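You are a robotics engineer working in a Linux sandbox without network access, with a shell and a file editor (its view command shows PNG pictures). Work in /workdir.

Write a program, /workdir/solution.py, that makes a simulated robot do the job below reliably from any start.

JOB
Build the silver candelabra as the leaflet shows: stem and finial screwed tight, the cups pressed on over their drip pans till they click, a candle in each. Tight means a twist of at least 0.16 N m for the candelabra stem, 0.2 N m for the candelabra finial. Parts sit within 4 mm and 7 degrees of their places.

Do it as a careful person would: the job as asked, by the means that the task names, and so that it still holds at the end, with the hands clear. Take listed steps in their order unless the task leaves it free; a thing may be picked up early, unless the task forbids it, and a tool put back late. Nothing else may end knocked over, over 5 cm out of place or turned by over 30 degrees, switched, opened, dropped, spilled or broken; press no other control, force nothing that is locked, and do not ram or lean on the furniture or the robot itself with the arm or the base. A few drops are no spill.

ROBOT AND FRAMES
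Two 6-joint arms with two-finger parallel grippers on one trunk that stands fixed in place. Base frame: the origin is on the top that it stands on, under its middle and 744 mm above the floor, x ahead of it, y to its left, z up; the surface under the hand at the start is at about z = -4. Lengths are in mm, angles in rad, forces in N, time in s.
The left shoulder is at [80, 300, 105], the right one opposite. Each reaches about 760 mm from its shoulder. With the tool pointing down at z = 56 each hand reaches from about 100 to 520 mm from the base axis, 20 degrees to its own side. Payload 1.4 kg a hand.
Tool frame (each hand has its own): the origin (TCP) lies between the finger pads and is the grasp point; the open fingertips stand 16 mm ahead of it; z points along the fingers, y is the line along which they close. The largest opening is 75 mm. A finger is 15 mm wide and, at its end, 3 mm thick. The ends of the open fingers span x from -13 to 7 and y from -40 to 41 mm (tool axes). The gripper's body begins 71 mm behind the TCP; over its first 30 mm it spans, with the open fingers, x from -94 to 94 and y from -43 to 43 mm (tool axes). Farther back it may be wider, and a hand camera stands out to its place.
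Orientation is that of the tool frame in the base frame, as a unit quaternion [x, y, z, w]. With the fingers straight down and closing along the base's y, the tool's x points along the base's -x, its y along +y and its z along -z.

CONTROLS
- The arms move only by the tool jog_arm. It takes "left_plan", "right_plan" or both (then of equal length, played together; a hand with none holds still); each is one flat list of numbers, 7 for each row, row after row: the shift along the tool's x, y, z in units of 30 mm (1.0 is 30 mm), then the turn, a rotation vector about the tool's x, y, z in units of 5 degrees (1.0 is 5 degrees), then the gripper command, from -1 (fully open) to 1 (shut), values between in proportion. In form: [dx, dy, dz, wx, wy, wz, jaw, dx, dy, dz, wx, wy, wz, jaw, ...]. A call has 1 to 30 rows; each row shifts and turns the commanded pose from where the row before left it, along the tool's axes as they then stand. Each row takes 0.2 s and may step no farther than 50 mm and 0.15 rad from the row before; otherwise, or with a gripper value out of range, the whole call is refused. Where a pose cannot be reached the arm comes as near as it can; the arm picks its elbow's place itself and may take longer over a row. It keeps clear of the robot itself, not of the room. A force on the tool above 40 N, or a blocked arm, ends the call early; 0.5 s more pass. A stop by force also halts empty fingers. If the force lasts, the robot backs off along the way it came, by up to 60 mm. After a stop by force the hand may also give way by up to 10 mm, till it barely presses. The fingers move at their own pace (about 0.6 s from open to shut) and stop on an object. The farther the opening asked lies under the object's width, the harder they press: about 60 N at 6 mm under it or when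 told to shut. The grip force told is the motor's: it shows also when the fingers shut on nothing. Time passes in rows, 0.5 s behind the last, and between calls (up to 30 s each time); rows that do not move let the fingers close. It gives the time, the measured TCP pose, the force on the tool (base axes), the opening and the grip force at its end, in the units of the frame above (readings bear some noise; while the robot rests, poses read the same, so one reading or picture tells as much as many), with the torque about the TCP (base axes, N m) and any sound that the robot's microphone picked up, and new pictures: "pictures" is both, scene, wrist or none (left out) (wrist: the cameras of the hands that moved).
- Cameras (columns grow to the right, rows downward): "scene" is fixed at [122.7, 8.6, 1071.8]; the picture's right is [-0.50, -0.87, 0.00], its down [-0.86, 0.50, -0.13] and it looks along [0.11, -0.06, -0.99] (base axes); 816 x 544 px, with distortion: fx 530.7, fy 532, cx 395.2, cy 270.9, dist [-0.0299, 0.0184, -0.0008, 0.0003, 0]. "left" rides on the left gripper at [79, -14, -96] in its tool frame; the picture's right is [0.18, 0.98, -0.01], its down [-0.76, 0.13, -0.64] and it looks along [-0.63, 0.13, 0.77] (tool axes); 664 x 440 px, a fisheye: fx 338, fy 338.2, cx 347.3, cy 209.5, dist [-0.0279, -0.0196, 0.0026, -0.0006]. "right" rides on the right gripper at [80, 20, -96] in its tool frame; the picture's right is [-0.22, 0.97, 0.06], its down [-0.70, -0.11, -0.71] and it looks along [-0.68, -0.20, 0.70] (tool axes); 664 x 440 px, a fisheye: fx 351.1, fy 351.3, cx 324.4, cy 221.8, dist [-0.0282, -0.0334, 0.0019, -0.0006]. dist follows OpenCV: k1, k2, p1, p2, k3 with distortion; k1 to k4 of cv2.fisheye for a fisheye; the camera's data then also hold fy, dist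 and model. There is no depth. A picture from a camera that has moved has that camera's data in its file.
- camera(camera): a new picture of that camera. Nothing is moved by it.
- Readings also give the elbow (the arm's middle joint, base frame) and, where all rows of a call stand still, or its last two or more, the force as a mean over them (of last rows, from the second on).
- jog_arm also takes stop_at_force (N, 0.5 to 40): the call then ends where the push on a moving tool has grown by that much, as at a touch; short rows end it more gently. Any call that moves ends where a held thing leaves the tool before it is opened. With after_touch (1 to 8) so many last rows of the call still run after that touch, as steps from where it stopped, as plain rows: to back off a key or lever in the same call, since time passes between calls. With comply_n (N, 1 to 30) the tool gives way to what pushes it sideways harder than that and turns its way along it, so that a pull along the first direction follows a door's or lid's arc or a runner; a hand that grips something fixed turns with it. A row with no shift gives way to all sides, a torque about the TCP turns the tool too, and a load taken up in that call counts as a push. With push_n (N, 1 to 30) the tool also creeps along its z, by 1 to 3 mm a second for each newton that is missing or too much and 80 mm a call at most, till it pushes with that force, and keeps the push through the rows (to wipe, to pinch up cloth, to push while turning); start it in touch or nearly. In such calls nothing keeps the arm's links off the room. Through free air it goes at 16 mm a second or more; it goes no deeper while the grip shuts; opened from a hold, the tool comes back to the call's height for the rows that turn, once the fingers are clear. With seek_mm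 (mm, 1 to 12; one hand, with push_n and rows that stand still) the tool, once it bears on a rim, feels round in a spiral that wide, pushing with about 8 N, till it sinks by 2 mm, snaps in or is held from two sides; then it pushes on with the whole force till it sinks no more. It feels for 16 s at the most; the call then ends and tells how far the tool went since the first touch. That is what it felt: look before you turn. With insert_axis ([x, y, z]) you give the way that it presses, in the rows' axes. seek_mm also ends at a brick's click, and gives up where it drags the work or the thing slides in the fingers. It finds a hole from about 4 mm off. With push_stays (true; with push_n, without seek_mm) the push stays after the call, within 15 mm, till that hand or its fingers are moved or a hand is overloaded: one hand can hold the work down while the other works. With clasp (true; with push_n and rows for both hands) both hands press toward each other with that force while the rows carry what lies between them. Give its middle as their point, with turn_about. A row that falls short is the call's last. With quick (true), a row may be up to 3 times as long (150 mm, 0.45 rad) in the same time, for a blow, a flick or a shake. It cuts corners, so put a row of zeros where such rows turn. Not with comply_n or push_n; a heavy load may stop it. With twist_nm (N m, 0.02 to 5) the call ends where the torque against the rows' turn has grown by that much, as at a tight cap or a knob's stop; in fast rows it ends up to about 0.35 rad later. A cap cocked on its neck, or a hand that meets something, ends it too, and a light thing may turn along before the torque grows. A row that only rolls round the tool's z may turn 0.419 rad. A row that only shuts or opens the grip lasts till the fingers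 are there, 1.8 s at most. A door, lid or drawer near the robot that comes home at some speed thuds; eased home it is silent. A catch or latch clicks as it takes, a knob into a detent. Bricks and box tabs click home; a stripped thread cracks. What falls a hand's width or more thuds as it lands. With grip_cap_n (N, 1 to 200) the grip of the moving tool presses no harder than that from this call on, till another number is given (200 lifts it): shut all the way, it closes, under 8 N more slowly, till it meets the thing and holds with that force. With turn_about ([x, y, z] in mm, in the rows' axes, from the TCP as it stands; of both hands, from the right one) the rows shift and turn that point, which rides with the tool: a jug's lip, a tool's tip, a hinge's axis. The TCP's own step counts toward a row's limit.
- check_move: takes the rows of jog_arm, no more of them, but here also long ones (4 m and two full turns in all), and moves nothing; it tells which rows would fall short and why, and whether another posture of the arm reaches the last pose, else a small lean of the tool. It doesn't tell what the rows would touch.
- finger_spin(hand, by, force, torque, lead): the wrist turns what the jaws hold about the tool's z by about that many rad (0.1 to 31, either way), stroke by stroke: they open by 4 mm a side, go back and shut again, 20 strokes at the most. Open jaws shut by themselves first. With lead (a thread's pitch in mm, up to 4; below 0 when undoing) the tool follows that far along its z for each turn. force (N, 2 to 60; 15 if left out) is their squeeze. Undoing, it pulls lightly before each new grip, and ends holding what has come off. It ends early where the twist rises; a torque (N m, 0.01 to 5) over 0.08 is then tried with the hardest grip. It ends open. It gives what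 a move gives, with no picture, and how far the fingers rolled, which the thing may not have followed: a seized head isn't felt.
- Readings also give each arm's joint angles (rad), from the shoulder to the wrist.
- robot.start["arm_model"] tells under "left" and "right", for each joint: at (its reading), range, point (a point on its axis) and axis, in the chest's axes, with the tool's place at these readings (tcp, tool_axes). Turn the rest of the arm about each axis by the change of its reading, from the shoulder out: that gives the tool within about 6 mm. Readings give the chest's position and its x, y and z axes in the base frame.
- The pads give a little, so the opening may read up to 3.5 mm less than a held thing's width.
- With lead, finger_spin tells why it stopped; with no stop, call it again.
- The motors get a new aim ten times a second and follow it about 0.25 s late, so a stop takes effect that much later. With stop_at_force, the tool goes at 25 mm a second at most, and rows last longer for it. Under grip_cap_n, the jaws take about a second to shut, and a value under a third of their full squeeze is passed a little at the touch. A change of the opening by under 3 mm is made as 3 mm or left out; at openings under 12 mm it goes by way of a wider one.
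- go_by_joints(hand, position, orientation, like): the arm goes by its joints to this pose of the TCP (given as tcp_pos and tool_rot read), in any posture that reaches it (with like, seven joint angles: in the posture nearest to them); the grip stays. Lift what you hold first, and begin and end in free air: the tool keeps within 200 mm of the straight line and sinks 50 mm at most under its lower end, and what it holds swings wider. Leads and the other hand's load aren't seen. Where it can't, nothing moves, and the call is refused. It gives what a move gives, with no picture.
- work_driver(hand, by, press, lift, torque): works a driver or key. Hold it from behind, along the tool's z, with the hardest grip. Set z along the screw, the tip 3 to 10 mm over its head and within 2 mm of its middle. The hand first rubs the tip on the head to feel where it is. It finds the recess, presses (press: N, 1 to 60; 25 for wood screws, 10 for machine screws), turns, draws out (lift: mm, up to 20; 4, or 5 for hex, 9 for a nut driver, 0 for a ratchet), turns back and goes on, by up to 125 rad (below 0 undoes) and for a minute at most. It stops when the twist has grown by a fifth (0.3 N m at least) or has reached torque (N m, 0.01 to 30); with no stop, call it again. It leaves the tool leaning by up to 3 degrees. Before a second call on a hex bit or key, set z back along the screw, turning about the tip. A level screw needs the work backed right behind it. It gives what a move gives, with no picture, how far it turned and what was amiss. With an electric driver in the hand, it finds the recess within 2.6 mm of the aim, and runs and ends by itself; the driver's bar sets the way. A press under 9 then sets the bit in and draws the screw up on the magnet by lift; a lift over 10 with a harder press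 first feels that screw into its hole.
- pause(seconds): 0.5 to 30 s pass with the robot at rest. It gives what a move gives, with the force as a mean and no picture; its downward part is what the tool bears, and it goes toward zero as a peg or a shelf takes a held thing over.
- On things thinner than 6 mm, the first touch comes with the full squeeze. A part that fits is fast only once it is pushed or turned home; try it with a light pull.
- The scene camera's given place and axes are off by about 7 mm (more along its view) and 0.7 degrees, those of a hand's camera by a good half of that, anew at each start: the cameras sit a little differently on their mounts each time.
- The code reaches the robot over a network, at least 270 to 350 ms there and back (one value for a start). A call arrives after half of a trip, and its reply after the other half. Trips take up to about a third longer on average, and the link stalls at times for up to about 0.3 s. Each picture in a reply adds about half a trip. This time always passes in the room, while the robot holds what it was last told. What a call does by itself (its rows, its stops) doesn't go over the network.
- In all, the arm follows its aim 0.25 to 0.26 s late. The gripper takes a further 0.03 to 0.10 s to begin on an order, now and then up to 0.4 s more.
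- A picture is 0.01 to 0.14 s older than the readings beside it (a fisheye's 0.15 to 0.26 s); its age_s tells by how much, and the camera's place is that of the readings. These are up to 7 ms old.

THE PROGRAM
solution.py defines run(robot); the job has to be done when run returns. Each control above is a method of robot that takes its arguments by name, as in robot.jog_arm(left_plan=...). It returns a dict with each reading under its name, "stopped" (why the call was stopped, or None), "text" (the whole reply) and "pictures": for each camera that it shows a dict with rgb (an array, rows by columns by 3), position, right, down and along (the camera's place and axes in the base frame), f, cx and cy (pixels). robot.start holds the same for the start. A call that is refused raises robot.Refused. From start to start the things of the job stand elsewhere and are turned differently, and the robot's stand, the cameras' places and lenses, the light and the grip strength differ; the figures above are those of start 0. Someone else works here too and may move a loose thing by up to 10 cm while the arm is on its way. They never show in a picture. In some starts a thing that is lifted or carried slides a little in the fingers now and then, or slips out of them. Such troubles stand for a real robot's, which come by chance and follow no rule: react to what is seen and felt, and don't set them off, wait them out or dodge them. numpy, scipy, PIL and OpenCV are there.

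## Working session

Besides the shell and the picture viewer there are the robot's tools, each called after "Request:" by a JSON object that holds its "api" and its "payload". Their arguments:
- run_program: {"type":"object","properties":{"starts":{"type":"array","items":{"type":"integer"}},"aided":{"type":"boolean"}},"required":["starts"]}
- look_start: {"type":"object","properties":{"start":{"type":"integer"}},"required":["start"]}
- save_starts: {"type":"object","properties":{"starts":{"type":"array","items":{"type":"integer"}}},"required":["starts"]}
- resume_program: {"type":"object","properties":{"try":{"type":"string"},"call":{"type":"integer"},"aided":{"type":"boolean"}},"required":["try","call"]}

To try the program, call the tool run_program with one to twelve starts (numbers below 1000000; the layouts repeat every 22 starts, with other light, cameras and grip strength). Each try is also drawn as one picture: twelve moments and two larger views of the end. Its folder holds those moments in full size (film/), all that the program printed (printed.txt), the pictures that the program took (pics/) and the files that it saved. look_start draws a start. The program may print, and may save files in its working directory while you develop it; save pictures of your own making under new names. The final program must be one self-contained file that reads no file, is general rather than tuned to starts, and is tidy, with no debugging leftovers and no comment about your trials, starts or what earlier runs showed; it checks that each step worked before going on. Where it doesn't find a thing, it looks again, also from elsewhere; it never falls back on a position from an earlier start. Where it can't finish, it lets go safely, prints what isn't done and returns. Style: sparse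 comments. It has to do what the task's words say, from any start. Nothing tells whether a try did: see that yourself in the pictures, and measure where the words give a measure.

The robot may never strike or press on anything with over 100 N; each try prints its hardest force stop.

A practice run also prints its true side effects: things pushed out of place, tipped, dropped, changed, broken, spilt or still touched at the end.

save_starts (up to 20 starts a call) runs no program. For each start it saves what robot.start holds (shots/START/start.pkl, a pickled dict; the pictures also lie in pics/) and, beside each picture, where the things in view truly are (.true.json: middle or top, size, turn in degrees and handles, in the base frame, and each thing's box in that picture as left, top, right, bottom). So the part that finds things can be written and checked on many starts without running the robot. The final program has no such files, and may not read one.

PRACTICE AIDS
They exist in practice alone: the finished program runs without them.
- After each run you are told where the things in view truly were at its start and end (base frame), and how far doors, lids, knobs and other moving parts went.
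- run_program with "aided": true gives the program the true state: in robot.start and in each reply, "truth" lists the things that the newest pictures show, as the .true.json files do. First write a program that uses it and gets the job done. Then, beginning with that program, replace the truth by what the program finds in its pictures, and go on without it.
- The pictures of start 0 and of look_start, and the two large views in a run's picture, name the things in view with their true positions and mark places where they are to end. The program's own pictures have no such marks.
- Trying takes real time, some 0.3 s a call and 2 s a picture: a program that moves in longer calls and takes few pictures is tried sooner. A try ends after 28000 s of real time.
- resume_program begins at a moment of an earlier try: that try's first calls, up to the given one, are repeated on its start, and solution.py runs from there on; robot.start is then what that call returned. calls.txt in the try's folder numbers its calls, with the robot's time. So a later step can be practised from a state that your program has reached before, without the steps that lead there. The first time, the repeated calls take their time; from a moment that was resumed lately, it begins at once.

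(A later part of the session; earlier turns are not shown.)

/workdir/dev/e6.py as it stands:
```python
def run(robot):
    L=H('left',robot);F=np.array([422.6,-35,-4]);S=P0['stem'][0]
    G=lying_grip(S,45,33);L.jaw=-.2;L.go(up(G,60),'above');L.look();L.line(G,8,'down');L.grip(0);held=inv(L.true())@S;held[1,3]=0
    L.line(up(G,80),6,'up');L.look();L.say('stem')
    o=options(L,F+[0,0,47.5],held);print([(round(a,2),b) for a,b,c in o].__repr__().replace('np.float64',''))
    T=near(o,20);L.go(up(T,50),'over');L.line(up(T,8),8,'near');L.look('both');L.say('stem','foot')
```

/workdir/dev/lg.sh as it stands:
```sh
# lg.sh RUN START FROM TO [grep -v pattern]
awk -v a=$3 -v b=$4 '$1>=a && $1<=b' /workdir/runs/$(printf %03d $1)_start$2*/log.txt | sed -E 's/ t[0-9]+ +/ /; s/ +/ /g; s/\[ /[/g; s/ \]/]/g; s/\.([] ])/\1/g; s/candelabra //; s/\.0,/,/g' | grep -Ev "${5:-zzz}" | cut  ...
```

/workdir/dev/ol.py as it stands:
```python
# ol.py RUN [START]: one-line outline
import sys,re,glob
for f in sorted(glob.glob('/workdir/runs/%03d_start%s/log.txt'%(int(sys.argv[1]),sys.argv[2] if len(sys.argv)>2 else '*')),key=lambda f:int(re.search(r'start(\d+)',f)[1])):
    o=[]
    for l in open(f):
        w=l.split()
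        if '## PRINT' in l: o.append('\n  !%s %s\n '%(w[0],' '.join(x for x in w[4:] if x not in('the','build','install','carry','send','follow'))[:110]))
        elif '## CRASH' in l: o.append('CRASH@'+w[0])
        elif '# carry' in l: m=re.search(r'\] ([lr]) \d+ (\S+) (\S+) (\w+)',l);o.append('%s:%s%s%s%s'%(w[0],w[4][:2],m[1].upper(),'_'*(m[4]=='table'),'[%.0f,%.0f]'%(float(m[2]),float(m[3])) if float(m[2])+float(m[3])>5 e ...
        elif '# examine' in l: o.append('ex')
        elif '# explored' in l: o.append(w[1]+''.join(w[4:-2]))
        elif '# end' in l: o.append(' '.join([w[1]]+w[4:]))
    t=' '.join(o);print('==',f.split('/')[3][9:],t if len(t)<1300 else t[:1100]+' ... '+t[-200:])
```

```bash
cd /workdir && sh dev/lg.sh 32 22 1060 1190 | cut -c1-190 | head -90
```

```text
1064 peek [184.7 -118.4 12.8] [1058, 1061, 1064]
1064 # carry cup [184 -118 13] r 8 0.3 0.7 seat [467 51 164] lean 57
1067 pick r cup 0.39 [-0.1 -0.7 1.4] [-0.7 0.2 0.6]
1072 hold r cup 0.43 [-1 0.7 0.5] [0.6 0.5 0.2]
1072 picked 26.5
1072 insert
1078 anchor l host12 0.30 [0.1 -1.7 -0.1] [0.1 0.2 -0.3]
1078 anchor l host2 0.36 [-0.1 -0.6 -0.1] [0.7 0.3 -0]
1078 anchor r host12 0.35 [-0.4 -0.5 0.3] [-0.1 -0.1 0.2]
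1078 anchor r host2 0.39 [0.7 0.3 -0.3] [0.5 0.1 -0]
1078 hold rl cup 0.44 [-0.7 0.1 1.7] [0.1 1.4 0.5]
1082 anchor l host12 0.29 [-0.1 0.4 -0.1] [-0 0.1 -0.1]
1082 anchor l host2 0.36 [0.1 -0.6 0] [0.6 0.3 -0.3]
1082 anchor r host12 0.29 [-1.4 -1 0.7] [-0 0.3 0.2]
1082 anchor r host2 0.34 [-0.1 -0.4 0.1] [0.2 0.4 0.2]
1082 hold rl cup 0.45 [0.6 0.2 -1.5] [0.3 -0.4 -0.1]
1087 start [0.9 -1.7 17.5] tilt [6.5 -0.1 -0.4] F [-0.1 -0.2 -0]
1088 landed [0.4 0.7 7.8] tilt [7 0.4 0.4] F [2.7 2.1 2.1]
1089 upright [1.7 2.1 0.4] tilt [0 0.3 -0.1] F [2.4 2.9 1.7]
1090 sink 0 [1.6 1.6 -0.5] tilt [-0.2 0 -0.2] F [2 1.1 3.7]
1092 anchor l host12 0.32 [-0.3 2.1 0.6] [-0.1 0.4 0.1]
1092 anchor l host2 0.35 [0.8 -0.7 -0.7] [0.4 0.5 -0]
1092 anchor r host12 0.26 [-1.7 2.6 -1] [-0.3 0.3 0.3]
1092 anchor r host2 0.31 [-0 0.1 -0.1] [-0.4 0.1 0.1]
1092 hold rl cup 0.39 [0.5 -0.3 -0.7] [0.3 -1.1 0.8]
1092 seen [-0.1 -1.3 0.4] tilt [-0 -1.2 -0.8] F [2.2 1.9 3.8]
1097 anchor l host12 0.29 [-0.7 -0.3 1.5] [0.2 -0 0.1]
1097 anchor l host2 0.33 [0.3 -0.2 -0.4] [0.5 0.3 -0]
1097 anchor r host12 0.27 [3.1 -1.9 1] [0.1 -0.1 -0.1]
1097 anchor r host2 0.34 [0 -0.2 0.2] [0.3 0.4 -0]
1097 check_seat rl cup 0.40 [0.3 0.2 -1.1] [0.3 1.4 -0.7]
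1097 # seated cup [0.4 -0.1 0.9] 1.5 False
1103 anchor l host13 0.32 [0 -0.5 0.4] [-0 0.2 -0.2]
1103 anchor l host3 0.30 [0.2 -0.1 -0.3] [0 0 -0]
1106 anchor l host13 0.28 [-0.2 0.4 -0] [-0.3 0.4 -0.1]
1106 anchor l host3 0.34 [0.8 -0.6 -0.3] [0.3 0.6 -0]
1110 l press 6 [-0.6 2.2 -5.5] [459.3 57.8 203.9] lag [-0 1.7 1.7 3.7 -0.6 0.2] F [-1.2 1.1 3.8] [0 0 -4] o 0.0
1111 l press 10 [-2.8 2.7 -8.3] [457.2 58.2 201.2] lag [-0.1 3.1 2.6 6.9 -0.6 -0.1] F [1 0.2 8.7] [-5 4 2] o 0.0
1112 l press 14 [-4.3 5.2 -11] [455.9 60.5 198.6] lag [0 4.4 3.6 9.7 -0.9 0] F [1.4 0.2 13.2] [-2 9 -2] o 0.0
1113 l press 18 [-5.1 6.2 -13.5] [455.1 61.4 196.1] lag [-0 5.8 4.4 12.9 -1.1 -0.1] F [1.9 0 16.9] [-8 5 -3] o 0.0
1114 l press 22 [-6.7 8.4 -18.7] [453.9 63.5 190.9] lag [0.2 6.8 5.5 15.2 -1.1 -0.5] F [1.5 0.6 21.8] [0 66 -2] o 0.0
1115 l press 30 [-8.1 10.6 -24.9] [452.8 65.7 184.9] lag [0.2 9 7.8 19.9 -1.5 -0.7] F [2.6 0 29.4] [-16 47 -2] o 0.0
1116 l press 0.0 [-4.6 6.5 -9.9] [455.7 62.1 199.7] lag [-0 0.8 0.9 0.6 0.5 0.2] F [-0.4 -0.3 6.6] [33 61 -4] o 0.0
1118 anchor l host12 0.32 [-3 2 1] [-0.2 0.2 1.2]
1118 anchor l host2 0.38 [0.7 0.2 -0.4] [-0.3 -0 0]
1118 check_seat l cup 0.35 [-0.9 0.3 0.2] [-1.3 -2.5 -0.5]
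1118 # seated cup [-0.2 1 2.3] 2.8 False
1118 ## PRINT the cup has not clicked build press
1118 # recover
1130 peek [420.9 -25.4 143.3] [1121, 1127, 1130]
1130 refit lrr host13 0.28 [0.4 -0.5 0.1] [0 0 1.1]
1130 inspect lrr pan 0.38 [0.5 -0.4 0.5] [0.1 0.3 -0.4]
1130 inspect lrr pan 0.42 [1.5 -0.7 -0.8] [0.7 0.1 -0.6]
1130 inspect lrr pan 0.38 [-1.7 1.2 0.5] [0 0.5 0]
1130 inspect lrr pan 0.37 [-0.4 1.9 0.2] [0.1 -0.4 -0.2]
1130 inspect lrr hub 0.32 [0.2 -0.4 0.5] [1.8 0.4 -0]
1130 inspect lrr stem 0.26 [0.1 -0.6 -0.3] [0.1 -0.5 -0.2]
1130 inspect lrr arm 0.29 [-0.2 -0.2 0.3] [-0.3 -0.5 -0.2]
1130 inspect lrr arm 0.32 [-0.5 0 0.5] [0.4 -0.1 -0]
1130 inspect lrr arm 0.29 [-0.9 0.6 -1.1] [-0.3 -1.9 -1.9]
1130 inspect lrr finial 0.25 [-0.1 0 -0.6] [-0.4 -0.2 0.3]
1130 inspect lrr cup 0.27 [0.4 0.7 -1.4] [-0.5 0.6 0.6]
1130 inspect lrr arm 0.30 [-0 -0.8 -0.2] [-0.1 -1.9 1.3]
1135 anchor l host13 0.30 [0.4 0.1 0.2] [-0.4 0.3 0.1]
1135 anchor l host3 0.32 [0.1 -0.2 -0.3] [-0.3 0.3 0]
1138 anchor l host13 0.26 [-0.5 -0.9 1.2] [-0.3 0.2 -0]
1138 anchor l host3 0.28 [0.4 -0.3 -0.4] [-0.4 0.1 -0.2]
1142 l press 6 [-1.9 1.7 -8.7] [458.1 61.6 200.7] lag [0 1.7 1.3 3.5 0.4 0.3] F [-0.5 0.5 3.1] [2 -3 -3] o 0.0
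1143 l press 10 [-2.1 4.1 -11.8] [458 63.8 197.7] lag [0.1 3 2.3 6.8 1.2 -0.2] F [1.2 -0.5 8.1] [5 6 -3] o 0.0
1144 l press 14 [-2.9 5.9 -13.8] [457.3 65.3 195.7] lag [0.1 4.4 3.4 9.3 2 -0.1] F [0.6 0 11.5] [1 3 -3] o 0.0
1145 l press 18 [-3.3 7.5 -17] [457 66.8 192.6] lag [0.1 5.6 4.1 12.2 2.6 -0.1] F [1.6 -0.2 17.3] [-2 2 -4] o 0.0
1146 l press 22 [-4 8.6 -19.5] [456.3 67.8 190.1] lag [0.1 7 5.2 14.7 3.3 -0] F [0.9 -0.3 20.2] [-2 -6 -4] o 0.0
1147 l press 30 [-5.1 9.8 -26.9] [455.5 68.6 182.8] lag [0 8.9 7.3 19.5 4.2 -0.1] F [0.5 -0.3 26.9] [-5 -4 -3] o 0.0
1148 l press 0.0 [0.4 3.8 -10.3] [460.2 63.4 199.1] lag [0.1 1 0.3 1.8 1 0.2] F [0.3 -0.3 6.3] [14 9 -3] o 0.0
1150 anchor l host12 0.30 [-0.3 1.2 -0.9] [-0.1 0.1 0.4]
1150 anchor l host2 0.33 [0.1 -0.5 -0.5] [-0.1 0 0.1]
1150 check_seat l cup 0.37 [-0.3 0.5 0.5] [-1.8 -2.2 0.1]
1150 # seated cup [0.2 0.4 2.5] 2.9 False
1150 ## PRINT the cup has not clicked build press
1150 # recover
1164 peek [420.2 -25.3 143.4] [1156, 1161, 1164]
1164 refit rll host13 0.27 [0.5 -0.6 0.3] [0 0 0.8]
1164 inspect rll pan 0.35 [-0.8 1.2 1.3] [-0.5 0.4 -0.2]
1164 inspect rll pan 0.33 [1.3 -1.1 -0.7] [0 0.6 -0.4]
1164 inspect rll pan 0.34 [-0.7 0.5 0.4] [0.2 0.5 -0.6]
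1164 inspect rll pan 0.40 [0.2 0.9 0.5] [0.6 -0.8 0.3]
1164 inspect rll hub 0.31 [-0.1 -0.3 1] [-1.3 0.9 -1.5]
1164 inspect rll stem 0.20 [-0.2 -0.4 -0] [1.6 -0.5 -0.4]
1164 inspect rll arm 0.30 [-0.2 0.1 0.7] [-1.6 0.8 0.2]
1164 inspect rll arm 0.35 [-1.2 0.2 0.7] [0.3 -1.8 0.5]
```

```bash
cd /workdir && ls runs/032_start22* | grep -v -E '^(f|v|s|a)[0-9a-f]+' | head -20; grep -n '!!' runs/032_start22*/log.txt | cut -c1-200 | head -20; grep -n ' T .*cup' runs/032_start*/log.txt | cut -c1-200 | head -20
```

```text
calls.txt
film
film.png
log.txt
pics
printed.txt
solution.py
50:184 t487 !! {'stopped': 'stopped in row 21 (right hand): the torque grew by the amount asked; the commanded pose is now the measured one', 'stopped in row 21 (right hand)':
147:306 t741 !! {'stopped': 'stopped in row 17 (right hand): the torque grew by the amount asked; the commanded pose is now the measured one', 'stopped in row 17 (right hand)':
151:324 t775 !! {'stopped': 'stopped in row 17 (right hand): the torque grew by the amount asked; the commanded pose is now the measured one', 'stopped in row 17 (right hand)':
155:342 t809 !! {'stopped': 'stopped in row 17 (right hand): the torque grew by the amount asked; the commanded pose is now the measured one', 'stopped in row 17 (right hand)':
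160:365 t861 !! {'stopped': 'stopped in row 17 (right hand): the torque grew by the amount asked; the commanded pose is now the measured one', 'stopped in row 17 (right hand)':
164:383 t894 !! {'stopped': 'stopped in row 16 (right hand): the torque grew by the amount asked; the commanded pose is now the measured one', 'stopped in row 16 (right hand)':
168:401 t930 !! {'stopped': 'stopped in row 21 (right hand): the torque grew by the amount asked; the commanded pose is now the measured one', 'stopped in row 21 (right hand)':
172:419 t966 !! {'stopped': 'stopped in row 20 (right hand): the torque grew by the amount asked; the commanded pose is now the measured one', 'stopped in row 20 (right hand)':
176:437 t998 !! {'stopped': 'stopped in row 12 (right hand): the torque grew by the amount asked; the commanded pose is now the measured one', 'stopped in row 12 (right hand)':
180:455 t1032 !! {'stopped': 'stopped in row 18 (right hand): the torque grew by the amount asked; the commanded pose is now the measured one', 'stopped in row 18 (right hand)':
184:473 t1067 !! {'stopped': 'stopped in row 18 (right hand): the torque grew by the amount asked; the commanded pose is now the measured one', 'stopped in row 18 (right hand)':
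188:491 t1099 !! {'stopped': 'stopped in row 11 (right hand): the torque grew by the amount asked; the commanded pose is now the measured one', 'stopped in row 11 (right hand)':
192:509 t1130 !! {'stopped': 'stopped in row 16 (right hand): the torque grew by the amount asked; the commanded pose is now the measured one', 'stopped in row 16 (right hand)':
197:532 t1184 !! {'stopped': 'stopped in row 21 (right hand): the torque grew by the amount asked; the commanded pose is now the measured one', 'stopped in row 21 (right hand)':
215:564 t1252 !! {'stopped': 'stopped in row 9 (right hand): the torque grew by the amount asked; the commanded pose is now the measured one', 'stopped in row 9 (right hand)': '
269:622 t1396 !! {'stopped': 'stopped in row 11 (left hand): the held thing left the tool; the commanded pose is now the measured one', 'stopped in row 11 (left hand)': 'the hel
```

```bash
cd /workdir && sh dev/lg.sh 32 36 900 1010 'anchor|inspect' | cut -c1-190 | head -70; grep -n '!!' runs/032_start36*/log.txt | cut -c1-250 | tail -8
```

```text
903 hold lr pan 0.40 [1.1 -0.3 -1.6] [-0.2 0.5 0.4]
903 T drip pan [433, 149, 202.0] yaw -126.0 tilt 2 d [2.5 4.6 -1.4]
906 hold lr pan 0.41 [-0.6 0.1 0.7] [0 -0.2 -0.2]
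906 T drip pan [435, 146, 183.0] yaw -126.0 tilt 5 d [2.3 5.2 -1]
907 start [-2.4 -0.3 17.9] tilt [0.1 -6.9 0.5] F [1.5 -0.3 0.1]
908 landed [-2.5 0.8 13.7] tilt [0.2 -6.9 0.1] F [3.5 -1.1 2.4]
909 slid [2.5 1.5 8.7] tilt [0.8 -6.5 0.2] F [-2.5 -0.3 -1.1]
910 upright [0.1 3.5 -1.6] tilt [1.3 0.8 -0.2] F [-4.7 0.3 -1.9]
911 sink 0 [0.2 2.1 -2.3] tilt [-0.4 0 -0.1] F [3.4 -1.2 3.9]
913 hold lr pan 0.46 [-0 0.1 0.1] [-0.2 0.3 -0.7]
913 T drip pan [435, 150, 162.0] yaw -126.0 tilt 3 d [0.5 6.9 -2.6]
913 seen [1 0.3 -0.5] tilt [-0.1 0.1 0.6] F [3.5 -0.8 3.9]
918 T drip pan [436, 149, 163.0] yaw -127.0 tilt 3 d [2.1 6.8 -2.1]
918 check_seat lr pan 0.41 [0.2 1 -1.1] [-0.4 1.4 -0.8]
918 # seated pan [0.8 0.6 -1.1] 1.4 False
918 # carry cup [295 -328 11] r 6 0.2 0.5 seat [434 5 162] lean 53
925 pick r cup 0.50 [0.6 0.1 0.7] [0.6 -0.9 -0.2]
930 hold r cup 0.43 [0.1 0.6 -1.3] [1.6 -2.2 0.9]
930 picked 26.7
930 insert
936 hold rl cup 0.33 [-1.6 -0.3 4.2] [-0.5 2.9 1.1]
939 hold rl cup 0.35 [0.4 -0.3 -1.1] [-0.1 -0.8 0.1]
939 start [-1.9 0.2 16.3] tilt [0.9 -6.9 -0.2] F [2.5 2 1.4]
940 landed [-3.8 0.3 11.7] tilt [0.2 -7.3 0.3] F [-0.3 -1.3 0.5]
941 slid [-2 0.2 10.5] tilt [-0.2 -6.8 0.5] F [-1.8 -0.8 0.2]
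942 slid [1.8 -0.9 10] tilt [-0.4 -6.8 0.4] F [-1.6 -1.6 -0.2]
943 upright [1.1 -2.5 0.2] tilt [-0.9 -0.1 -0] F [0 0.7 -0.4]
944 sink 0 [3 -1.1 -0.1] tilt [0.3 -0.3 -0.2] F [2.8 2 4.6]
946 hold rl cup 0.35 [-0.1 0.2 -0.6] [0.5 -0.8 -0.2]
946 seen [1.5 -0.3 1.3] tilt [1 -0.8 -0.5] F [2.7 2.1 3.5]
951 check_seat rl cup 0.34 [0.3 -1.1 -1.1] [-0.2 1.6 -0.6]
951 # seated cup [1 -0.6 0.9] 1.6 False
966 l press 6 [-0.2 -0.6 -5.8] [428.7 7.9 202.4] lag [0.1 2 1.2 4.4 0.2 -0.4] F [-0.1 -0.2 2.9] [-2 1 -1] o 0.0
967 l press 10 [-0.6 -2.5 -7.6] [428.4 6 200.6] lag [-0.1 3.1 2.3 7.6 0.4 -0.1] F [1.4 -1.2 7.7] [3 9 1] o 0.0
968 l press 14 [-4.5 -4.8 -10.7] [424.9 3.9 197.6] lag [-0 4.3 3.5 9.6 1.1 -1.3] F [0.5 -0.9 13.4] [76 117 18] o 0.0
969 l press 18 [-6.8 -6.6 -11.7] [422.9 2.1 196.6] lag [-0 5.4 5 11.9 1.2 -1.2] F [1.5 -1.6 18.4] [3 11 3] o 0.0
970 l press 22 [-8.2 -7 -15.8] [421.9 1.6 192.5] lag [0.1 6.2 6.3 13.9 1.4 -1.5] F [2 -2.1 21.4] [37 60 18] o 0.0
971 !! {'stopped': 'stopped in row 5 (left hand): the force on the tool passed its limit at 40 N (the readings are from after the 
972 !! {'stopped': 'stopped in row 5 (left hand): the force on the tool passed its limit at 40 N (the readings are from after the 
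972 ## PRINT the left arm stopped: stopped in row 5 (left hand): the force on the tool passed its limit at 40 N (the readings are 
972 # recover
973 !! {'stops so far': '2, the hardest at 40 N'}
974 !! {'stops so far': '2, the hardest at 40 N'}
975 !! {'stops so far': '2, the hardest at 40 N'}
976 !! {'stops so far': '2, the hardest at 40 N'}
977 !! {'stops so far': '2, the hardest at 40 N'}
978 !! {'stops so far': '2, the hardest at 40 N'}
979 !! {'stops so far': '2, the hardest at 40 N'}
980 !! {'stops so far': '2, the hardest at 40 N'}
981 !! {'stops so far': '2, the hardest at 40 N'}
982 !! {'stops so far': '2, the hardest at 40 N'}
983 !! {'stops so far': '2, the hardest at 40 N'}
984 !! {'stops so far': '2, the hardest at 40 N'}
985 !! {'stops so far': '2, the hardest at 40 N'}
986 !! {'stops so far': '2, the hardest at 40 N'}
987 !! {'stops so far': '2, the hardest at 40 N'}
988 !! {'stops so far': '2, the hardest at 40 N'}
989 !! {'stops so far': '2, the hardest at 40 N'}
990 !! {'stops so far': '2, the hardest at 40 N'}
990 peek [371.3 68.4 141.4] [979, 985, 990]
990 refit lrl host13 0.27 [-0.3 -0.2 -0] [0 0 -0.6]
991 !! {'stops so far': '2, the hardest at 40 N'}
992 !! {'stops so far': '2, the hardest at 40 N'}
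993 !! {'stops so far': '2, the hardest at 40 N'}
994 !! {'stops so far': '2, the hardest at 40 N'}
995 !! {'stops so far': '2, the hardest at 40 N'}
996 !! {'stops so far': '2, the hardest at 40 N'}
997 !! {'stops so far': '2, the hardest at 40 N'}
998 !! {'stops so far': '2, the hardest at 40 N'}
999 !! {'stops so far': '2, the hardest at 40 N'}
946:1105 t2553 !! {'stops so far': '6, the hardest at 40 N'}
947:1106 t2554 !! {'stops so far': '6, the hardest at 40 N'}
948:1107 t2557 !! {'stops so far': '6, the hardest at 40 N'}
949:1108 t2558 !! {'stops so far': '6, the hardest at 40 N'}
950:1109 t2559 !! {'stops so far': '6, the hardest at 40 N'}
951:1110 t2565 !! {'stops so far': '6, the hardest at 40 N'}
952:1111 t2566 !! {'stops so far': '6, the hardest at 40 N'}
953:1112 t2567 !! {'stops so far': '6, the hardest at 40 N'}
```

```bash
cd /workdir && grep -E 'press|seated cup|heard|seen|inspect .* cup| S ' runs/031_start2*/log.txt | cut -c1-175 | sed -E 's/ +/ /g' | head -70; ls runs | tail -14
```

```text
1190 t2759 seen [ 0.7 -0.6 0.6] tilt [-0.1 0.1 0.4] F [-0.1 -1. 4.2]
1226 t2836 seen [ 0.9 0.2 -0.5] tilt [0.1 1.1 0.1] F [ 1.5 -2.3 5.4]
1263 t2932 seen [0.4 0.4 1.2] tilt [ 1.4 1.1 -0.4] F [2.6 2.4 5.5]
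1268 t2940 # seated cup [0.2 0.2 0.8] 1.1 False
1282 t2970 r press 6 [ 1. -1.2 -4.8] [403.4 -63.1 201.9] lag [-0. 1.9 0.5 3.6 -0.3 0.4] F [-1.1 -0.9 2.3] [3 0 1] o 0.0
1283 t2970 S foot[ 340 -128 20] 0 hub[ 339 -128 127] 0 arm[382 -84 146] 3 pan[407 -58 163] 3
1284 t2972 r press 10 [-0.2 0.4 -6.7] [402.3 -61.4 200. ] lag [-0.2 2.8 1.8 5.2 -0.7 0. ] F [0. 0.4 6.7] [-8 2 -2] o 0.0
1285 t2972 S foot[ 340 -128 20] 0 hub[ 339 -128 127] 0 arm[382 -84 146] 4 pan[407 -58 163] 4
1286 t2975 r press 14 [ 0. 0.3 -8.4] [402.5 -61.5 198.4] lag [ 0.1 3.9 2.9 7.1 -1. 0.2] F [ 1.1 1. 11.7] [-10 5 3] o 0.0
1287 t2975 S foot[ 340 -128 20] 0 hub[ 339 -128 127] 0 arm[382 -84 145] 5 pan[407 -57 162] 5
1288 t2977 r press 18 [ -0.1 -0. -10.8] [402.5 -61.7 196. ] lag [ 0.1 5.1 3.5 9. -1.3 0.3] F [ 1.2 0.8 15.9] [-12 5 -3] o 0.0
1289 t2977 S foot[ 340 -128 20] 0 hub[ 339 -128 127] 0 arm[382 -83 145] 6 pan[407 -57 161] 6
1290 t2980 r press 22 [ -0.4 -0.5 -14.5] [402.3 -62.1 192.3] lag [ 0.1 6.2 4.3 10.8 -1.7 0.4] F [ 0.6 0.6 19.7] [-14 4 -2] o 0.0
1291 t2980 S foot[ 340 -128 20] 0 hub[ 339 -128 127] 0 arm[382 -83 144] 6 pan[407 -57 160] 6
1292 t2982 r press 26 [ -0.3 0.4 -18.8] [402.5 -61. 187.9] lag [-0. 7. 5.4 12.3 -2.1 0.3] F [ 1.8 1.4 24.6] [-17 8 -1] o 0.0
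1293 t2982 S foot[ 340 -128 20] 0 hub[ 339 -128 127] 0 arm[382 -83 144] 6 pan[408 -57 160] 6
1294 t2984 r press 30 [ -0.2 -0.1 -20.7] [402.7 -61.5 186.1] lag [ 0.2 8.5 6.4 13.6 -2.4 0.5] F [ 1.3 0.8 27.9] [-21 11 -3] o 0.0
1295 t2984 S foot[ 340 -128 20] 0 hub[ 339 -128 127] 0 arm[382 -83 144] 6 pan[408 -57 160] 6
1296 t2987 r press 34 [ -0.1 0.1 -21.5] [402.8 -61.3 185.3] lag [ 0.1 9.7 7.4 15.1 -2.8 0.5] F [-0.2 0.2 30.9] [-20 11 1] o 0.0
1297 t2987 S foot[ 340 -128 20] 0 hub[ 339 -128 127] 0 arm[382 -83 144] 7 pan[408 -57 159] 7
1298 t2990 !! {'heard': 'snap'}
1298 t2990 r press 0.0 [ 3.5 1.2 -7.2] [405.8 -60.7 199.5] lag [ 0.2 1.3 0.4 0.8 0. -0.3] F [-1.4 -0.9 6.9] [-6 10 1] o 0.0
1299 t2990 S foot[ 340 -128 20] 0 hub[ 339 -128 127] 0 arm[382 -84 145] 5 pan[407 -58 162] 5
1301 t2994 # seated cup [-1.3 0.3 1.3] 0.7 True
1327 t3061 seen [1. 1.5 1.2] tilt [ 4.6 -1. -0.3] F [1.8 0.7 4. ]
1332 t3070 # seated cup [0.7 0.1 1.9] 1.0 False
1345 t3099 r press 6 [-0.4 -1.4 -1.1] [ 404.2 -201.6 202.5] lag [-0.1 1.6 1.2 2.6 0.1 0.1] F [ 1.2 -0.3 4.7] [-1 -8 1] o 0.0
1346 t3099 S foot[ 340 -128 20] 0 hub[ 339 -128 127] 0 arm[ 384 -170 146] 3 pan[ 409 -196 163] 3
1347 t3101 r press 10 [-1. -2.4 -2.6] [ 403.6 -202.6 200.9] lag [-0.1 2.4 1.9 4. 0.1 -0.2] F [ 1.5 -0.1 8.4] [ 0 -1 -3] o 0.0
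1348 t3101 S foot[ 340 -128 20] 0 hub[ 339 -128 127] 0 arm[ 384 -171 145] 4 pan[ 409 -197 162] 4
1349 t3103 r press 14 [-1.3 -3.7 -5.5] [ 403.4 -203.8 198. ] lag [ 0.1 3.2 2.8 5.5 0.4 -0.1] F [ 0.9 0. 10.7] [ 2 -4 -2] o 0.0
1350 t3103 S foot[ 340 -128 20] 0 hub[ 339 -128 127] 0 arm[ 383 -171 145] 5 pan[ 409 -197 161] 5
1351 t3106 !! {'heard': 'snap'}
1351 t3106 r press 18 [-1.9 -4.7 -7.4] [ 402.9 -204.8 196.2] lag [-0. 4.3 3.7 6.8 0.3 -0. ] F [ 1.3 -0.4 16.7] [12 19 2] o 0.0
1352 t3106 S foot[ 340 -128 20] 0 hub[ 339 -128 127] 0 arm[ 383 -172 145] 5 pan[ 409 -198 161] 5
1353 t3108 r press 0.0 [ 0.9 -4.1 -3.6] [ 405.4 -204.3 200. ] lag [ 0. 0.3 0.1 0.7 0.1 -0.1] F [-0.6 -0.1 4.1] [-7 4 -1] o 0.0
1354 t3108 S foot[ 340 -128 20] 0 hub[ 339 -128 127] 0 arm[ 383 -171 145] 4 pan[ 409 -197 162] 4
1356 t3113 # seated cup [-0.7 -1.2 3. ] 1.2 True
1391 t3210 seen [0.5 2. 1.9] tilt [-1.7 0. 0.4] F [1.8 1.7 3.7]
1396 t3219 # seated cup [0.8 0.7 2. ] 0.6 False
1411 t3251 r press 6 [-0.4 -1.6 0.3] [265. -66.1 203.8] lag [-0. 1.3 1. 2.6 -0.4 0.3] F [ 0. -0. 3.3] [ 0 -3 1] o 0.0
1412 t3251 S foot[ 340 -128 20] 0 hub[ 339 -128 127] 0 arm[295 -86 146] 3 pan[269 -61 164] 3
1413 t3254 r press 10 [-1.1 -2. -0.5] [264.3 -66.5 203. ] lag [ 0. 2. 1.9 4. -0.3 0.1] F [0.3 0.8 6.4] [ 2 -12 -3] o 0.0
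1414 t3254 S foot[ 340 -128 20] 0 hub[ 339 -128 127] 0 arm[294 -86 146] 4 pan[268 -61 163] 4
1415 t3256 r press 14 [-2.8 -2.8 -3.1] [262.8 -67.1 200.4] lag [-0.1 2.6 2.7 5.3 -0.6 0.2] F [-0.3 0.6 9.4] [ 3 -17 -2] o 0.0
1416 t3256 S foot[ 340 -128 20] 0 hub[ 339 -128 127] 0 arm[294 -86 145] 5 pan[267 -61 162] 5
1417 t3259 !! {'heard': 'snap'}
1417 t3259 r press 18 [-3.7 -3.1 -5. ] [262.1 -67.3 198.5] lag [ 0. 3.5 3.6 6.8 -0.6 0.2] F [-0.3 1.1 14.5] [-12 -23 -4] o 0.0
1418 t3259 S foot[ 340 -128 20] 0 hub[ 339 -128 127] 0 arm[294 -86 145] 5 pan[267 -61 161] 5
1419 t3261 r press 0.0 [-3.6 0.3 -3. ] [262.2 -64.2 200.5] lag [-0.1 0.1 -0.1 0.5 0.4 -0.2] F [-0.2 -0.3 3.3] [ 1 6 -4] o 0.0
1420 t3261 S foot[ 340 -128 20] 0 hub[ 339 -128 127] 0 arm[294 -86 146] 4 pan[268 -61 163] 4
1422 t3266 # seated cup [0.4 1.1 2.6] 2.3 True
1478 t3404 inspect rlr cup 0.26 [ 2.3 1.1 -1.6] [-0.2 2. -0. ]
1478 t3404 inspect rlr cup 0.26 [ 3.6 0.8 -3.1] [0.5 1.5 0. ]
1478 t3404 inspect rlr cup 0.25 [ 1.8 1.2 -2. ] [-2.1 0.4 -0.5]
1510 t3472 seen [ 2.4 -1. 2.4] tilt [2.2 1.5 0.6] F [ 0.5 -1.5 4.8]
1515 t3481 # seated cup [-0. -0.6 2.2] 3.0 False
1528 t3510 r press 6 [ 2.3 -1.1 10. ] [ 270. -202.6 213.2] lag [-0.1 0.8 1.4 2.7 -0.1 -0.1] F [0.1 0. 5. ] [ 4 -10 -1] o 0.0
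1529 t3510 S foot[ 340 -128 20] 0 hub[ 339 -128 127] 0 pan[ 272 -198 163] 3 arm[ 297 -173 146] 3
1530 t3513 r press 10 [-6.5 -5.5 -0.3] [ 262.1 -206.6 202.9] lag [-0. 1. 1.1 3.1 -0. -0.1] F [0.4 0.7 3.5] [ 3 -10 0] o 0.0
1531 t3513 S foot[ 340 -128 20] 0 hub[ 339 -128 127] 0 pan[ 272 -198 163] 4 arm[ 296 -172 146] 4
1532 t3515 r press 14 [-7.6 -7.1 -3.2] [ 261.1 -207.9 200. ] lag [-0. 1.6 2.8 5.3 -0.1 0. ] F [ 0.4 0.8 10.6] [ 1 -7 -3] o 0.0
1533 t3515 S foot[ 340 -128 20] 0 hub[ 339 -128 127] 0 pan[ 271 -198 161] 5 arm[ 296 -173 145] 5
1534 t3518 r press 18 [-9.3 -7.2 -6.5] [ 259.8 -208. 196.7] lag [-0.1 2.2 3.6 6.6 -0. -0.1] F [ 0.7 0.4 14.9] [ 1 -11 3] o 0.0
1535 t3518 S foot[ 340 -128 20] 0 hub[ 339 -128 127] 0 pan[ 270 -199 160] 6 arm[ 296 -173 144] 6
1536 t3520 !! {'heard': 'snap'}
1536 t3520 r press 22 [-9.6 -7. -9.2] [ 259.6 -207.6 194. ] lag [-0.1 2.8 4.4 8. -0. -0. ] F [ 0.8 -0. 18.3] [ 7 -19 -3] o 0.0
1537 t3520 S foot[ 340 -128 20] 0 hub[ 339 -128 127] 0 pan[ 270 -199 160] 6 arm[ 296 -173 144] 6
1538 t3523 r press 0.0 [-6.4 -3.9 -3.4] [ 262.3 -204.9 199.8] lag [-0. 0.5 0.4 0.5 0.3 -0.4] F [-1.1 -0.3 6.5] [-7 11 -1] o 0.0
1539 t3523 S foot[ 340 -128 20] 0 hub[ 339 -128 127] 0 pan[ 271 -199 162] 5 arm[ 296 -173 145] 5
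027_start3
028_start0
029_start11
030_start2
031_start2
032_start22
032_start25
032_start26
032_start28
032_start30
032_start33
032_start36
032_start37
dry
```

```bash
cd /workdir && grep -E 'press |seated cup|heard|stopped' runs/032_start36*/log.txt | awk '$1>=971' | grep -v PRINT | sed -E 's/ +/ /g; s/lag.*F/F/' | cut -c1-150 | head -50; grep -E '^97[012] ' runs/032_start36*/calls.txt | cut -c1-600
```

```text
971 t2261 !! {'stopped': 'stopped in row 5 (left hand): the force on the tool passed its limit at 40 N (the readings are from after the stop); the com
972 t2263 !! {'stopped': 'stopped in row 5 (left hand): the force on the tool passed its limit at 40 N (the readings are from after the stop); the com
1000 t2325 l press 6 [-1.1 -1.2 -6.1] [427.3 6. 202. ] F [0.1 0.1 3.8] [ 3 1 -1] o 0.0
1001 t2327 l press 10 [-1.3 -2.2 -8.4] [427.1 4.9 199.8] F [ 1.1 -0.2 7.9] [ 4 6 -1] o 0.0
1002 t2328 l press 14 [ -1.6 -2.1 -10.8] [427. 5. 197.4] F [ 0.6 -0.4 12.5] [11 11 0] o 0.0
1003 t2330 !! {'stopped': 'stopped in row 5 (left hand): the force on the tool passed its limit at 40 N (the readings are from after the stop); the co
1004 t2333 l press 0.0 [ 3.8 -1.6 -5.3] [432. 5.5 202.8] F [ 2. -1.9 5.4] [6 8 0] o 0.0
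1030 t2389 l press 6 [-3.4 -2.8 -5.7] [424.4 4.5 202.6] F [ 1.4 -0.6 3.4] [-5 -4 1] o 0.0
1031 t2391 l press 10 [-4.1 -3.4 -7.3] [423.8 3.9 201. ] F [ 1.3 -1.5 7.3] [ 7 4 -4] o 0.0
1032 t2393 l press 14 [-4.3 -3.2 -9.9] [423.7 3.9 198.5] F [ 1.7 -1.1 12.8] [50 49 -2] o 0.0
1033 t2394 l press 18 [ -4.1 -2.8 -11.3] [424. 4.2 197.1] F [ 1.4 -1.6 17.1] [42 44 2] o 0.0
1034 t2396 l press 22 [ -5.3 -2.5 -15.9] [422.9 4.3 192.6] F [ 2.1 -2.1 21.6] [107 112 0] o 0.0
1035 t2398 !! {'stopped': 'stopped in row 3 (left hand): the force on the tool passed its limit at 40 N (the readings are from after the stop); the co
1036 t2400 l press 0.0 [ 1.5 -4.9 -5.2] [429. 2.2 203. ] F [ 1. -0.7 4.8] [ 7 4 -3] o 0.0
1062 t2457 l press 6 [-1.5 -1.6 -5.5] [426.9 6.2 202.7] F [ 0.3 -0.3 3.3] [2 2 0] o 0.0
1063 t2459 l press 10 [-1.9 -1.3 -7.9] [426.5 6.5 200.4] F [ 1.1 -1.3 7.4] [7 6 0] o 0.0
1064 t2461 l press 14 [-2.1 0.1 -9.3] [426.5 7.7 199. ] F [ 1.3 -1.5 14. ] [155 162 -3] o 0.0
1065 t2463 l press 18 [ -2.3 -0.1 -11.8] [426.4 7.5 196.6] F [ 1.4 -1.8 18.2] [8 9 1] o 0.0
1066 t2465 !! {'stopped': 'stopped in row 5 (left hand): the force on the tool passed its limit at 40 N (the readings are from after the stop); the co
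1067 t2467 l press 0.0 [ 4.3 0.7 -6.6] [432.3 8.3 201.6] F [-0.5 0.2 4.4] [10 7 -1] o 0.0
1092 t2523 l press 6 [-0.7 -0.2 -4.3] [427.2 7.3 203.9] F [ 0.6 -0.5 2.6] [-2 0 4] o 0.0
1093 t2524 l press 10 [-0.2 -0.7 -7.5] [427.7 6.8 200.8] F [ 0.5 -0.7 6.8] [ 8 6 -4] o 0.0
1094 t2526 l press 14 [ -1. -1.7 -10.4] [427.1 5.7 197.9] F [-0. -0.4 11.5] [11 6 -6] o 0.0
1095 t2528 !! {'stopped': 'stopped in row 5 (left hand): the force on the tool passed its limit at 40 N (the readings are from after the stop); the co
1096 t2530 l press 0.0 [ 4.2 -2.2 -4.9] [431.9 5.3 203.3] F [ 0.6 -0.6 3.9] [ 8 7 -2] o 0.0
970 2259.1 s jog_arm
971 2261.4 s jog_arm
972 2263.1 s jog_arm
```

```bash
cd /workdir && sh dev/lg.sh 32 22 270 575 'anchor|inspect|!!' | sed -E 's/lag.*F/F/; s/np.float64//g' | cut -c1-190 | head -70
```

```text
275 hold rl finial 0.41 [-0.5 -0.2 1.7] [-0.2 -1 0.5]
275 T finial [421, -32, 204.0] yaw 137.0 tilt 1 d [-2.5 -2.7 -2.3]
279 hold rl finial 0.44 [-0.4 -0.1 1] [-0 0.1 0]
279 T finial [414, -37, 187.0] yaw 138.0 tilt 8 d [-2.6 -2.7 -1.6]
283 start [-2.6 -0.4 15.4] tilt [0.4 -6.5 0.1] F [0.5 -0.1 -1.1]
284 landed [-4.3 -0.2 11.3] tilt [0.1 -7.3 -0.1] F [0.8 3.6 2.2]
285 slid [-3.7 -0 10.3] tilt [0.1 -6.3 -0.2] F [-2.2 -3.2 -0.9]
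286 slid [-0.3 -0.7 9.4] tilt [0 -6.3 -0.4] F [-2.2 -3.5 -1.5]
287 slid [0.5 -0.1 8.6] tilt [-0.1 -5.5 0.2] F [-2.1 -4.2 -1.9]
288 upright [2 1.5 7.5] tilt [-0.5 -0.5 0.7] F [-1.6 -3.6 0.1]
289 sink 0 [1.4 -0.2 8.1] tilt [-0.5 -0.3 -0.1] F [-1.1 -0.6 4.1]
291 hold rl finial 0.41 [0.2 -0.1 -0.5] [-0.1 -0.6 -0.9]
291 T finial [418, -32, 178.0] yaw 137.0 tilt 0 d [-1.5 -2.1 -2.2]
291 seen [0.2 -0.3 7.7] tilt [-1.3 0.2 0.4] F [-0.9 -0.4 4.1]
296 T finial [417, -32, 178.0] yaw 137.0 tilt 0 d [-2.8 -1.6 5.5]
296 check_seat rl finial 0.35 [0.1 0.1 0.1] [-0.2 -0.2 -0.6]
296 # seated finial [0.1 -0.1 7.6] 0.2 False
306 r stroke 100 [413.8 -33.8 187.4] F [1.7 2.4 2] [1 4 -4] o 25.5
319 r felt [0, (0.1), (0.07), (0.04), (0.12), (0.05), (0.06), np.float
319 r stroke 40 [412.7 -33 179] F [-2.5 -3.6 0.8] [1 15 4] o 26.0
324 r stroke 100 [412.7 -33 180.4] F [1.7 2.5 2.2] [10 0 -3] o 25.8
337 r felt [0, (0.08), (0.06), (0.05), (0.05), (0.02), (0.06), np.floa
337 r stroke 40 [413.4 -33.8 179.2] F [-2.4 -4 0] [6 5 7] o 25.8
342 r stroke 100 [411.7 -33.3 181.1] F [0.5 1.3 2.1] [14 -7 -5] o 25.8
355 r felt [0, (0.09), (0.05), (0.06), (0.06), (0.07), (0.06), np.floa
355 r stroke 40 [413.5 -33.5 177.7] F [-0.7 -3 0.2] [0 13 6] o 25.8
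360 r stroke 130 [413.6 -28 181.9] F [-2 -5.3 0.7] [14 -2 7] o 26.0
365 r stroke 100 [413.3 -33.9 181.3] F [0.7 1 2.9] [4 -5 -7] o 25.8
378 r felt [0, (0.02), (0.02), (0.07), (0.09), (0.08), (0.11), np.floa
378 r stroke 40 [412.8 -33.5 178.3] F [-1.2 -2.3 0.2] [9 -8 10] o 26.0
383 r stroke 95 [412.4 -33.2 181.1] F [0.5 1.4 2.3] [31 -18 -8] o 26.0
396 r felt [0, (0.06), (0.07), (0.06), (0.08), (0.12), (0.05), np.floa
396 r stroke 40 [412.7 -34.3 179] F [-0.7 -2.8 0.3] [-5 12 7] o 25.8
401 r stroke 120 [413.1 -29.7 180.7] F [-0.5 1 2] [39 -1 -8] o 25.5
414 r felt [0, (0.08), (0.05), (0.03), (0.09), (0.07), (0.06), np.floa
414 r stroke 40 [414.1 -34.1 177.2] F [0.2 -2.3 0.3] [2 6 11] o 25.8
419 r stroke 115 [412.6 -31.7 180.5] F [1.9 2.9 2.7] [-2 18 -2] o 25.5
432 r felt [0, (0.08), (0.07), (0.04), (0.05), (0.03), (0.04), np.floa
432 r stroke 40 [413.7 -34 178.5] F [-2.1 -3 -0.4] [6 2 7] o 26.0
437 r stroke 60 [414.4 -37.3 181] F [0.2 0.8 -1.8] [13 -20 -5] o 26.0
450 r felt [0, (0.05), (0.07), (0.03), (0.05), (0.05), (0.08), np.floa
450 r stroke 40 [413.5 -33.5 177.8] F [-1.6 -1.8 -0.5] [0 8 7] o 25.8
455 r stroke 105 [413.2 -32.8 180.9] F [1.9 1.1 2.6] [3 9 -3] o 25.5
468 r felt [0, (0.07), (0.06), (0.07), (0.1), (0.05), (0.07), np.float
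468 r stroke 40 [413.6 -33.9 178.7] F [-1.7 -2.9 -1] [10 -10 5] o 25.5
473 r stroke 105 [413.3 -34.1 179.7] F [1.2 2.5 2.5] [-5 13 -5] o 25.5
486 r felt [0, (0.04), (0.04), (0.05), (0.08), (0.04), (0.05), np.floa
486 r stroke 40 [413.4 -33.2 178.9] F [-1.8 -4.2 0.3] [5 13 7] o 25.5
491 r stroke 55 [415.1 -38.6 179.3] F [1.1 1 -1.5] [-26 31 -6] o 26.0
504 r felt [0, (0.07), (0.02), (0.08), (0.09), (0.05), (0.09), np.floa
504 r stroke 40 [413.4 -34.9 178.4] F [-1 -2.9 0.4] [-3 14 7] o 25.8
509 r stroke 90 [412.7 -34.8 180.5] F [0.7 0.9 1.8] [12 -18 -7] o 25.5
522 r felt [0, (0.07), (0.06), (0.02), (0.06), (0.06), (0.07), np.floa
522 r stroke 40 [413.2 -33.7 178.4] F [-0.8 -2 0.7] [-5 13 8] o 26.0
527 r stroke 130 [411.9 -27.8 180.6] F [-1.5 -5.1 -0.2] [7 22 3] o 25.5
532 r stroke 120 [413 -30.8 180.1] F [1.6 2.1 3.4] [2 15 -6] o 25.5
537 refit r host4 0.35 [-0.7 -0.1 0] [0 0 -0.5]
537 T finial [418, -33, 171.0] yaw -50.0 tilt 0 d [-1.1 -2.5 -1.5]
537 check_seat r finial 0.36 [-1.2 -0.6 -5.6] [2.2 -3.3 0.9]
537 # seated finial [-1.1 0.8 1.9] 4.0 False
537 ## PRINT the finial is not tight build screw
537 # recover
549 peek [418.3 -31 103.9] [540, 546, 549]
549 refit rll host4 0.30 [-0.4 -1 0.5] [0 0 -0.4]
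559 r stroke 125 [412.7 -29.5 186.6] F [-2.2 -4 -0.1] [-15 30 5] o 25.5
564 r stroke 50 [414.6 -37.4 186] F [-0.8 -0.6 1.4] [15 2 -12] o 25.5
571 r felt [0, (0.39), (0.54)] [414.6 -35.4 184] F [4.8 -0.3 2.4] [16 19 54] o 2
571 r stroke 10 [414.6 -35.4 184] F [4.8 -0.3 2.4] [16 19 54] o 25.5
575 refit r host4 0.37 [0.5 2.2 0] [0 0 0.6]
575 T finial [418, -33, 171.0] yaw 129.0 tilt 0 d [-1.2 -3.7 -2]
```

```bash
cd /workdir
for s in 25 30 33; do python3 dev/ol.py 032 $s | cut -c1-150 | head -14; done; sh dev/lg.sh 32 33 880 926 'anchor' | cut -c1-150
```

```text
== 25 t390{} 150:stL_ 168:stL 265:huL 299:fiR 438:arL 476:arL ex 545:arL_ 563:arR 602:arR_ 624:arR[1,8] 662:paR 695:paR 726:paL 764:paR 
  !851 pan does not go in insert
  
  !854 goal is out of reach recover set_down put_down reach move route
  
  !855 goal is out of reach recover set_down put_down reach move route
  
  !856 goal is out of reach recover set_down put_down reach move route
  
  !857 goal is out of reach recover set_down put_down reach move route
  
  !858 goal is out of reach recover set_down put_down reach move route
  
  !859 goal is out of reach recover set_down put_down reach move route
== 30 t230{} 103:stL 198:huR 
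  !201 hub is gone pick
  213:huL 249:fiR_ 270:fiR ex 414:arR 449:arR 488:arL 525:arL 559:arL 599:arL 636:paR 672:paR 710:paR 745:paR 
  !794 pan is gone insert check_seat
  1009:paL 
  !1041 pan is gone insert check_seat
  1068:paL[inf,inf] 
  !1068 Stopped, as no hand can move pan. Not done: 4 candle, 1 pan, 4 cup.
  t2586 real 3450 busy 2920 cpu 281 mem 378
== 33 t225{} 103:stL 194:huR 228:fiL 356:arL_ 377:arR 426:arL 466:arL[1,7] 502:arL 533:arR_ 554:arR 
  !646 arm does not go in insert
  670:arR[1,8] 745:paR 776:paR 810:paR 842:paR 
  !925 pan is gone insert check_seat
  952:paL[inf,inf] 
  !952 Stopped, as no hand can move pan. Not done: 4 candle, 1 pan, 4 cup.
  t2221 real 3306 busy 2829 cpu 250 mem 371
880 landed [2 -3.8 11.7] tilt [-0.9 7.2 -0.1] F [1.5 0.2 0.6]
881 upright [3.8 -4 10.6] tilt [0.2 -0.2 -0.4] F [2.7 -0.1 3.7]
882 sink 0 [4.5 -3 9.3] tilt [0.8 -0.7 0.1] F [2.5 0.4 7.1]
883 sink 0 [4.7 -3 10.1] tilt [0.8 -0.8 0.4] F [1.5 0.2 5.3]
884 sink 1 [0.5 -15.5 -9] tilt [-4.2 2.1 -0.3] F [4 -0.2 2]
886 hold rl pan 0.36 [1.3 0.6 -1] [-9.4 -49.6 0.9]
886 T drip pan [421, -176, 162.0] yaw 150.0 tilt 48 d [3.7 5.2 -1]
886 seen [2.6 -13.2 -1.7] tilt [37.5 -26.7 1.7] F [3.4 0.3 1.9]
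892 hold rl pan 0.31 [0.4 -0.1 -0.6] [0.5 1 0.1]
892 T drip pan [427, -163, 182.0] yaw 151.0 tilt 41 d [2.7 3 -0.2]
895 start [-3 -1.1 17] tilt [30 -21 0.2] F [0.8 -0.1 0]
896 landed [-3.1 -1.3 10] tilt [29.2 -20.5 -0.3] F [-1.1 -0.4 2.2]
897 upright [-4.7 -8.7 3.4] tilt [29.1 -14.7 -2] F [-0.2 0 2.4]
903 hold rl pan 0.35 [-0.2 0.1 0.2] [-0.3 0.2 -0.3]
903 T drip pan [425, -167, 181.0] yaw 152.0 tilt 40 d [2.8 3.3 0.9]
908 start [-2.6 -0.7 17] tilt [30.7 -21.2 -1.9] F [-0.9 0 -1]
909 landed [-2.7 -0.8 14.3] tilt [29.9 -20.8 -0.2] F [0.6 -0.1 0.4]
910 slid [2.4 -1.9 10.2] tilt [29.2 -20.8 0.1] F [-3.5 -0.7 -2.2]
911 upright [2.8 -1.8 7.6] tilt [31.4 -15.4 -1.8] F [-2.9 -0.7 2.6]
912 sink 0 [3.1 -1 6.1] tilt [31.3 -15.4 -1.7] F [-1.8 -1.1 6.5]
913 sink 0 [2.2 -1 5.5] tilt [31.2 -15.3 -1.6] F [-1.2 -0.8 6.6]
914 sink 1 [2.3 -2.1 5.4] tilt [31.2 -15.1 -2] F [1.1 -1.1 8.8]
915 sink 2 [1.7 -2.7 6.3] tilt [31.2 -15.5 -1.7] F [-1.7 -0.9 5.2]
917 hold rl pan 0.36 [-0.3 -0 0.5] [-0.1 -0.3 -0.2]
917 T drip pan [428, -170, 173.0] yaw 150.0 tilt 39 d [2.4 2.8 0.1]
917 seen [1.6 -1.5 7.1] tilt [31.5 -15.6 -1.5] F [-1.7 -1.4 4.7]
918 sink 0 [1.9 -1.5 6.3] tilt [31.3 -15.6 -1.7] F [-0.1 -0.6 9.7]
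919 sink 1 [2 -1.5 6.3] tilt [31.5 -15 -1.7] F [1 -1.5 11.5]
920 sink 2 [2.2 -2.8 6.1] tilt [31.3 -15.2 -1.6] F [0 -0.6 9.1]
922 !! {'heard': 'thud'}
925 T drip pan [296, -169, 164.0] yaw -125.0 tilt 2 d [-132.7 0.3 -3]
925 check_seat rl pan 0.08 [-0.5 -0.4 -0.4] [-4.3 0 -0]
925 ## PRINT the pan is gone build install carry insert check_seat
925 # recover
```

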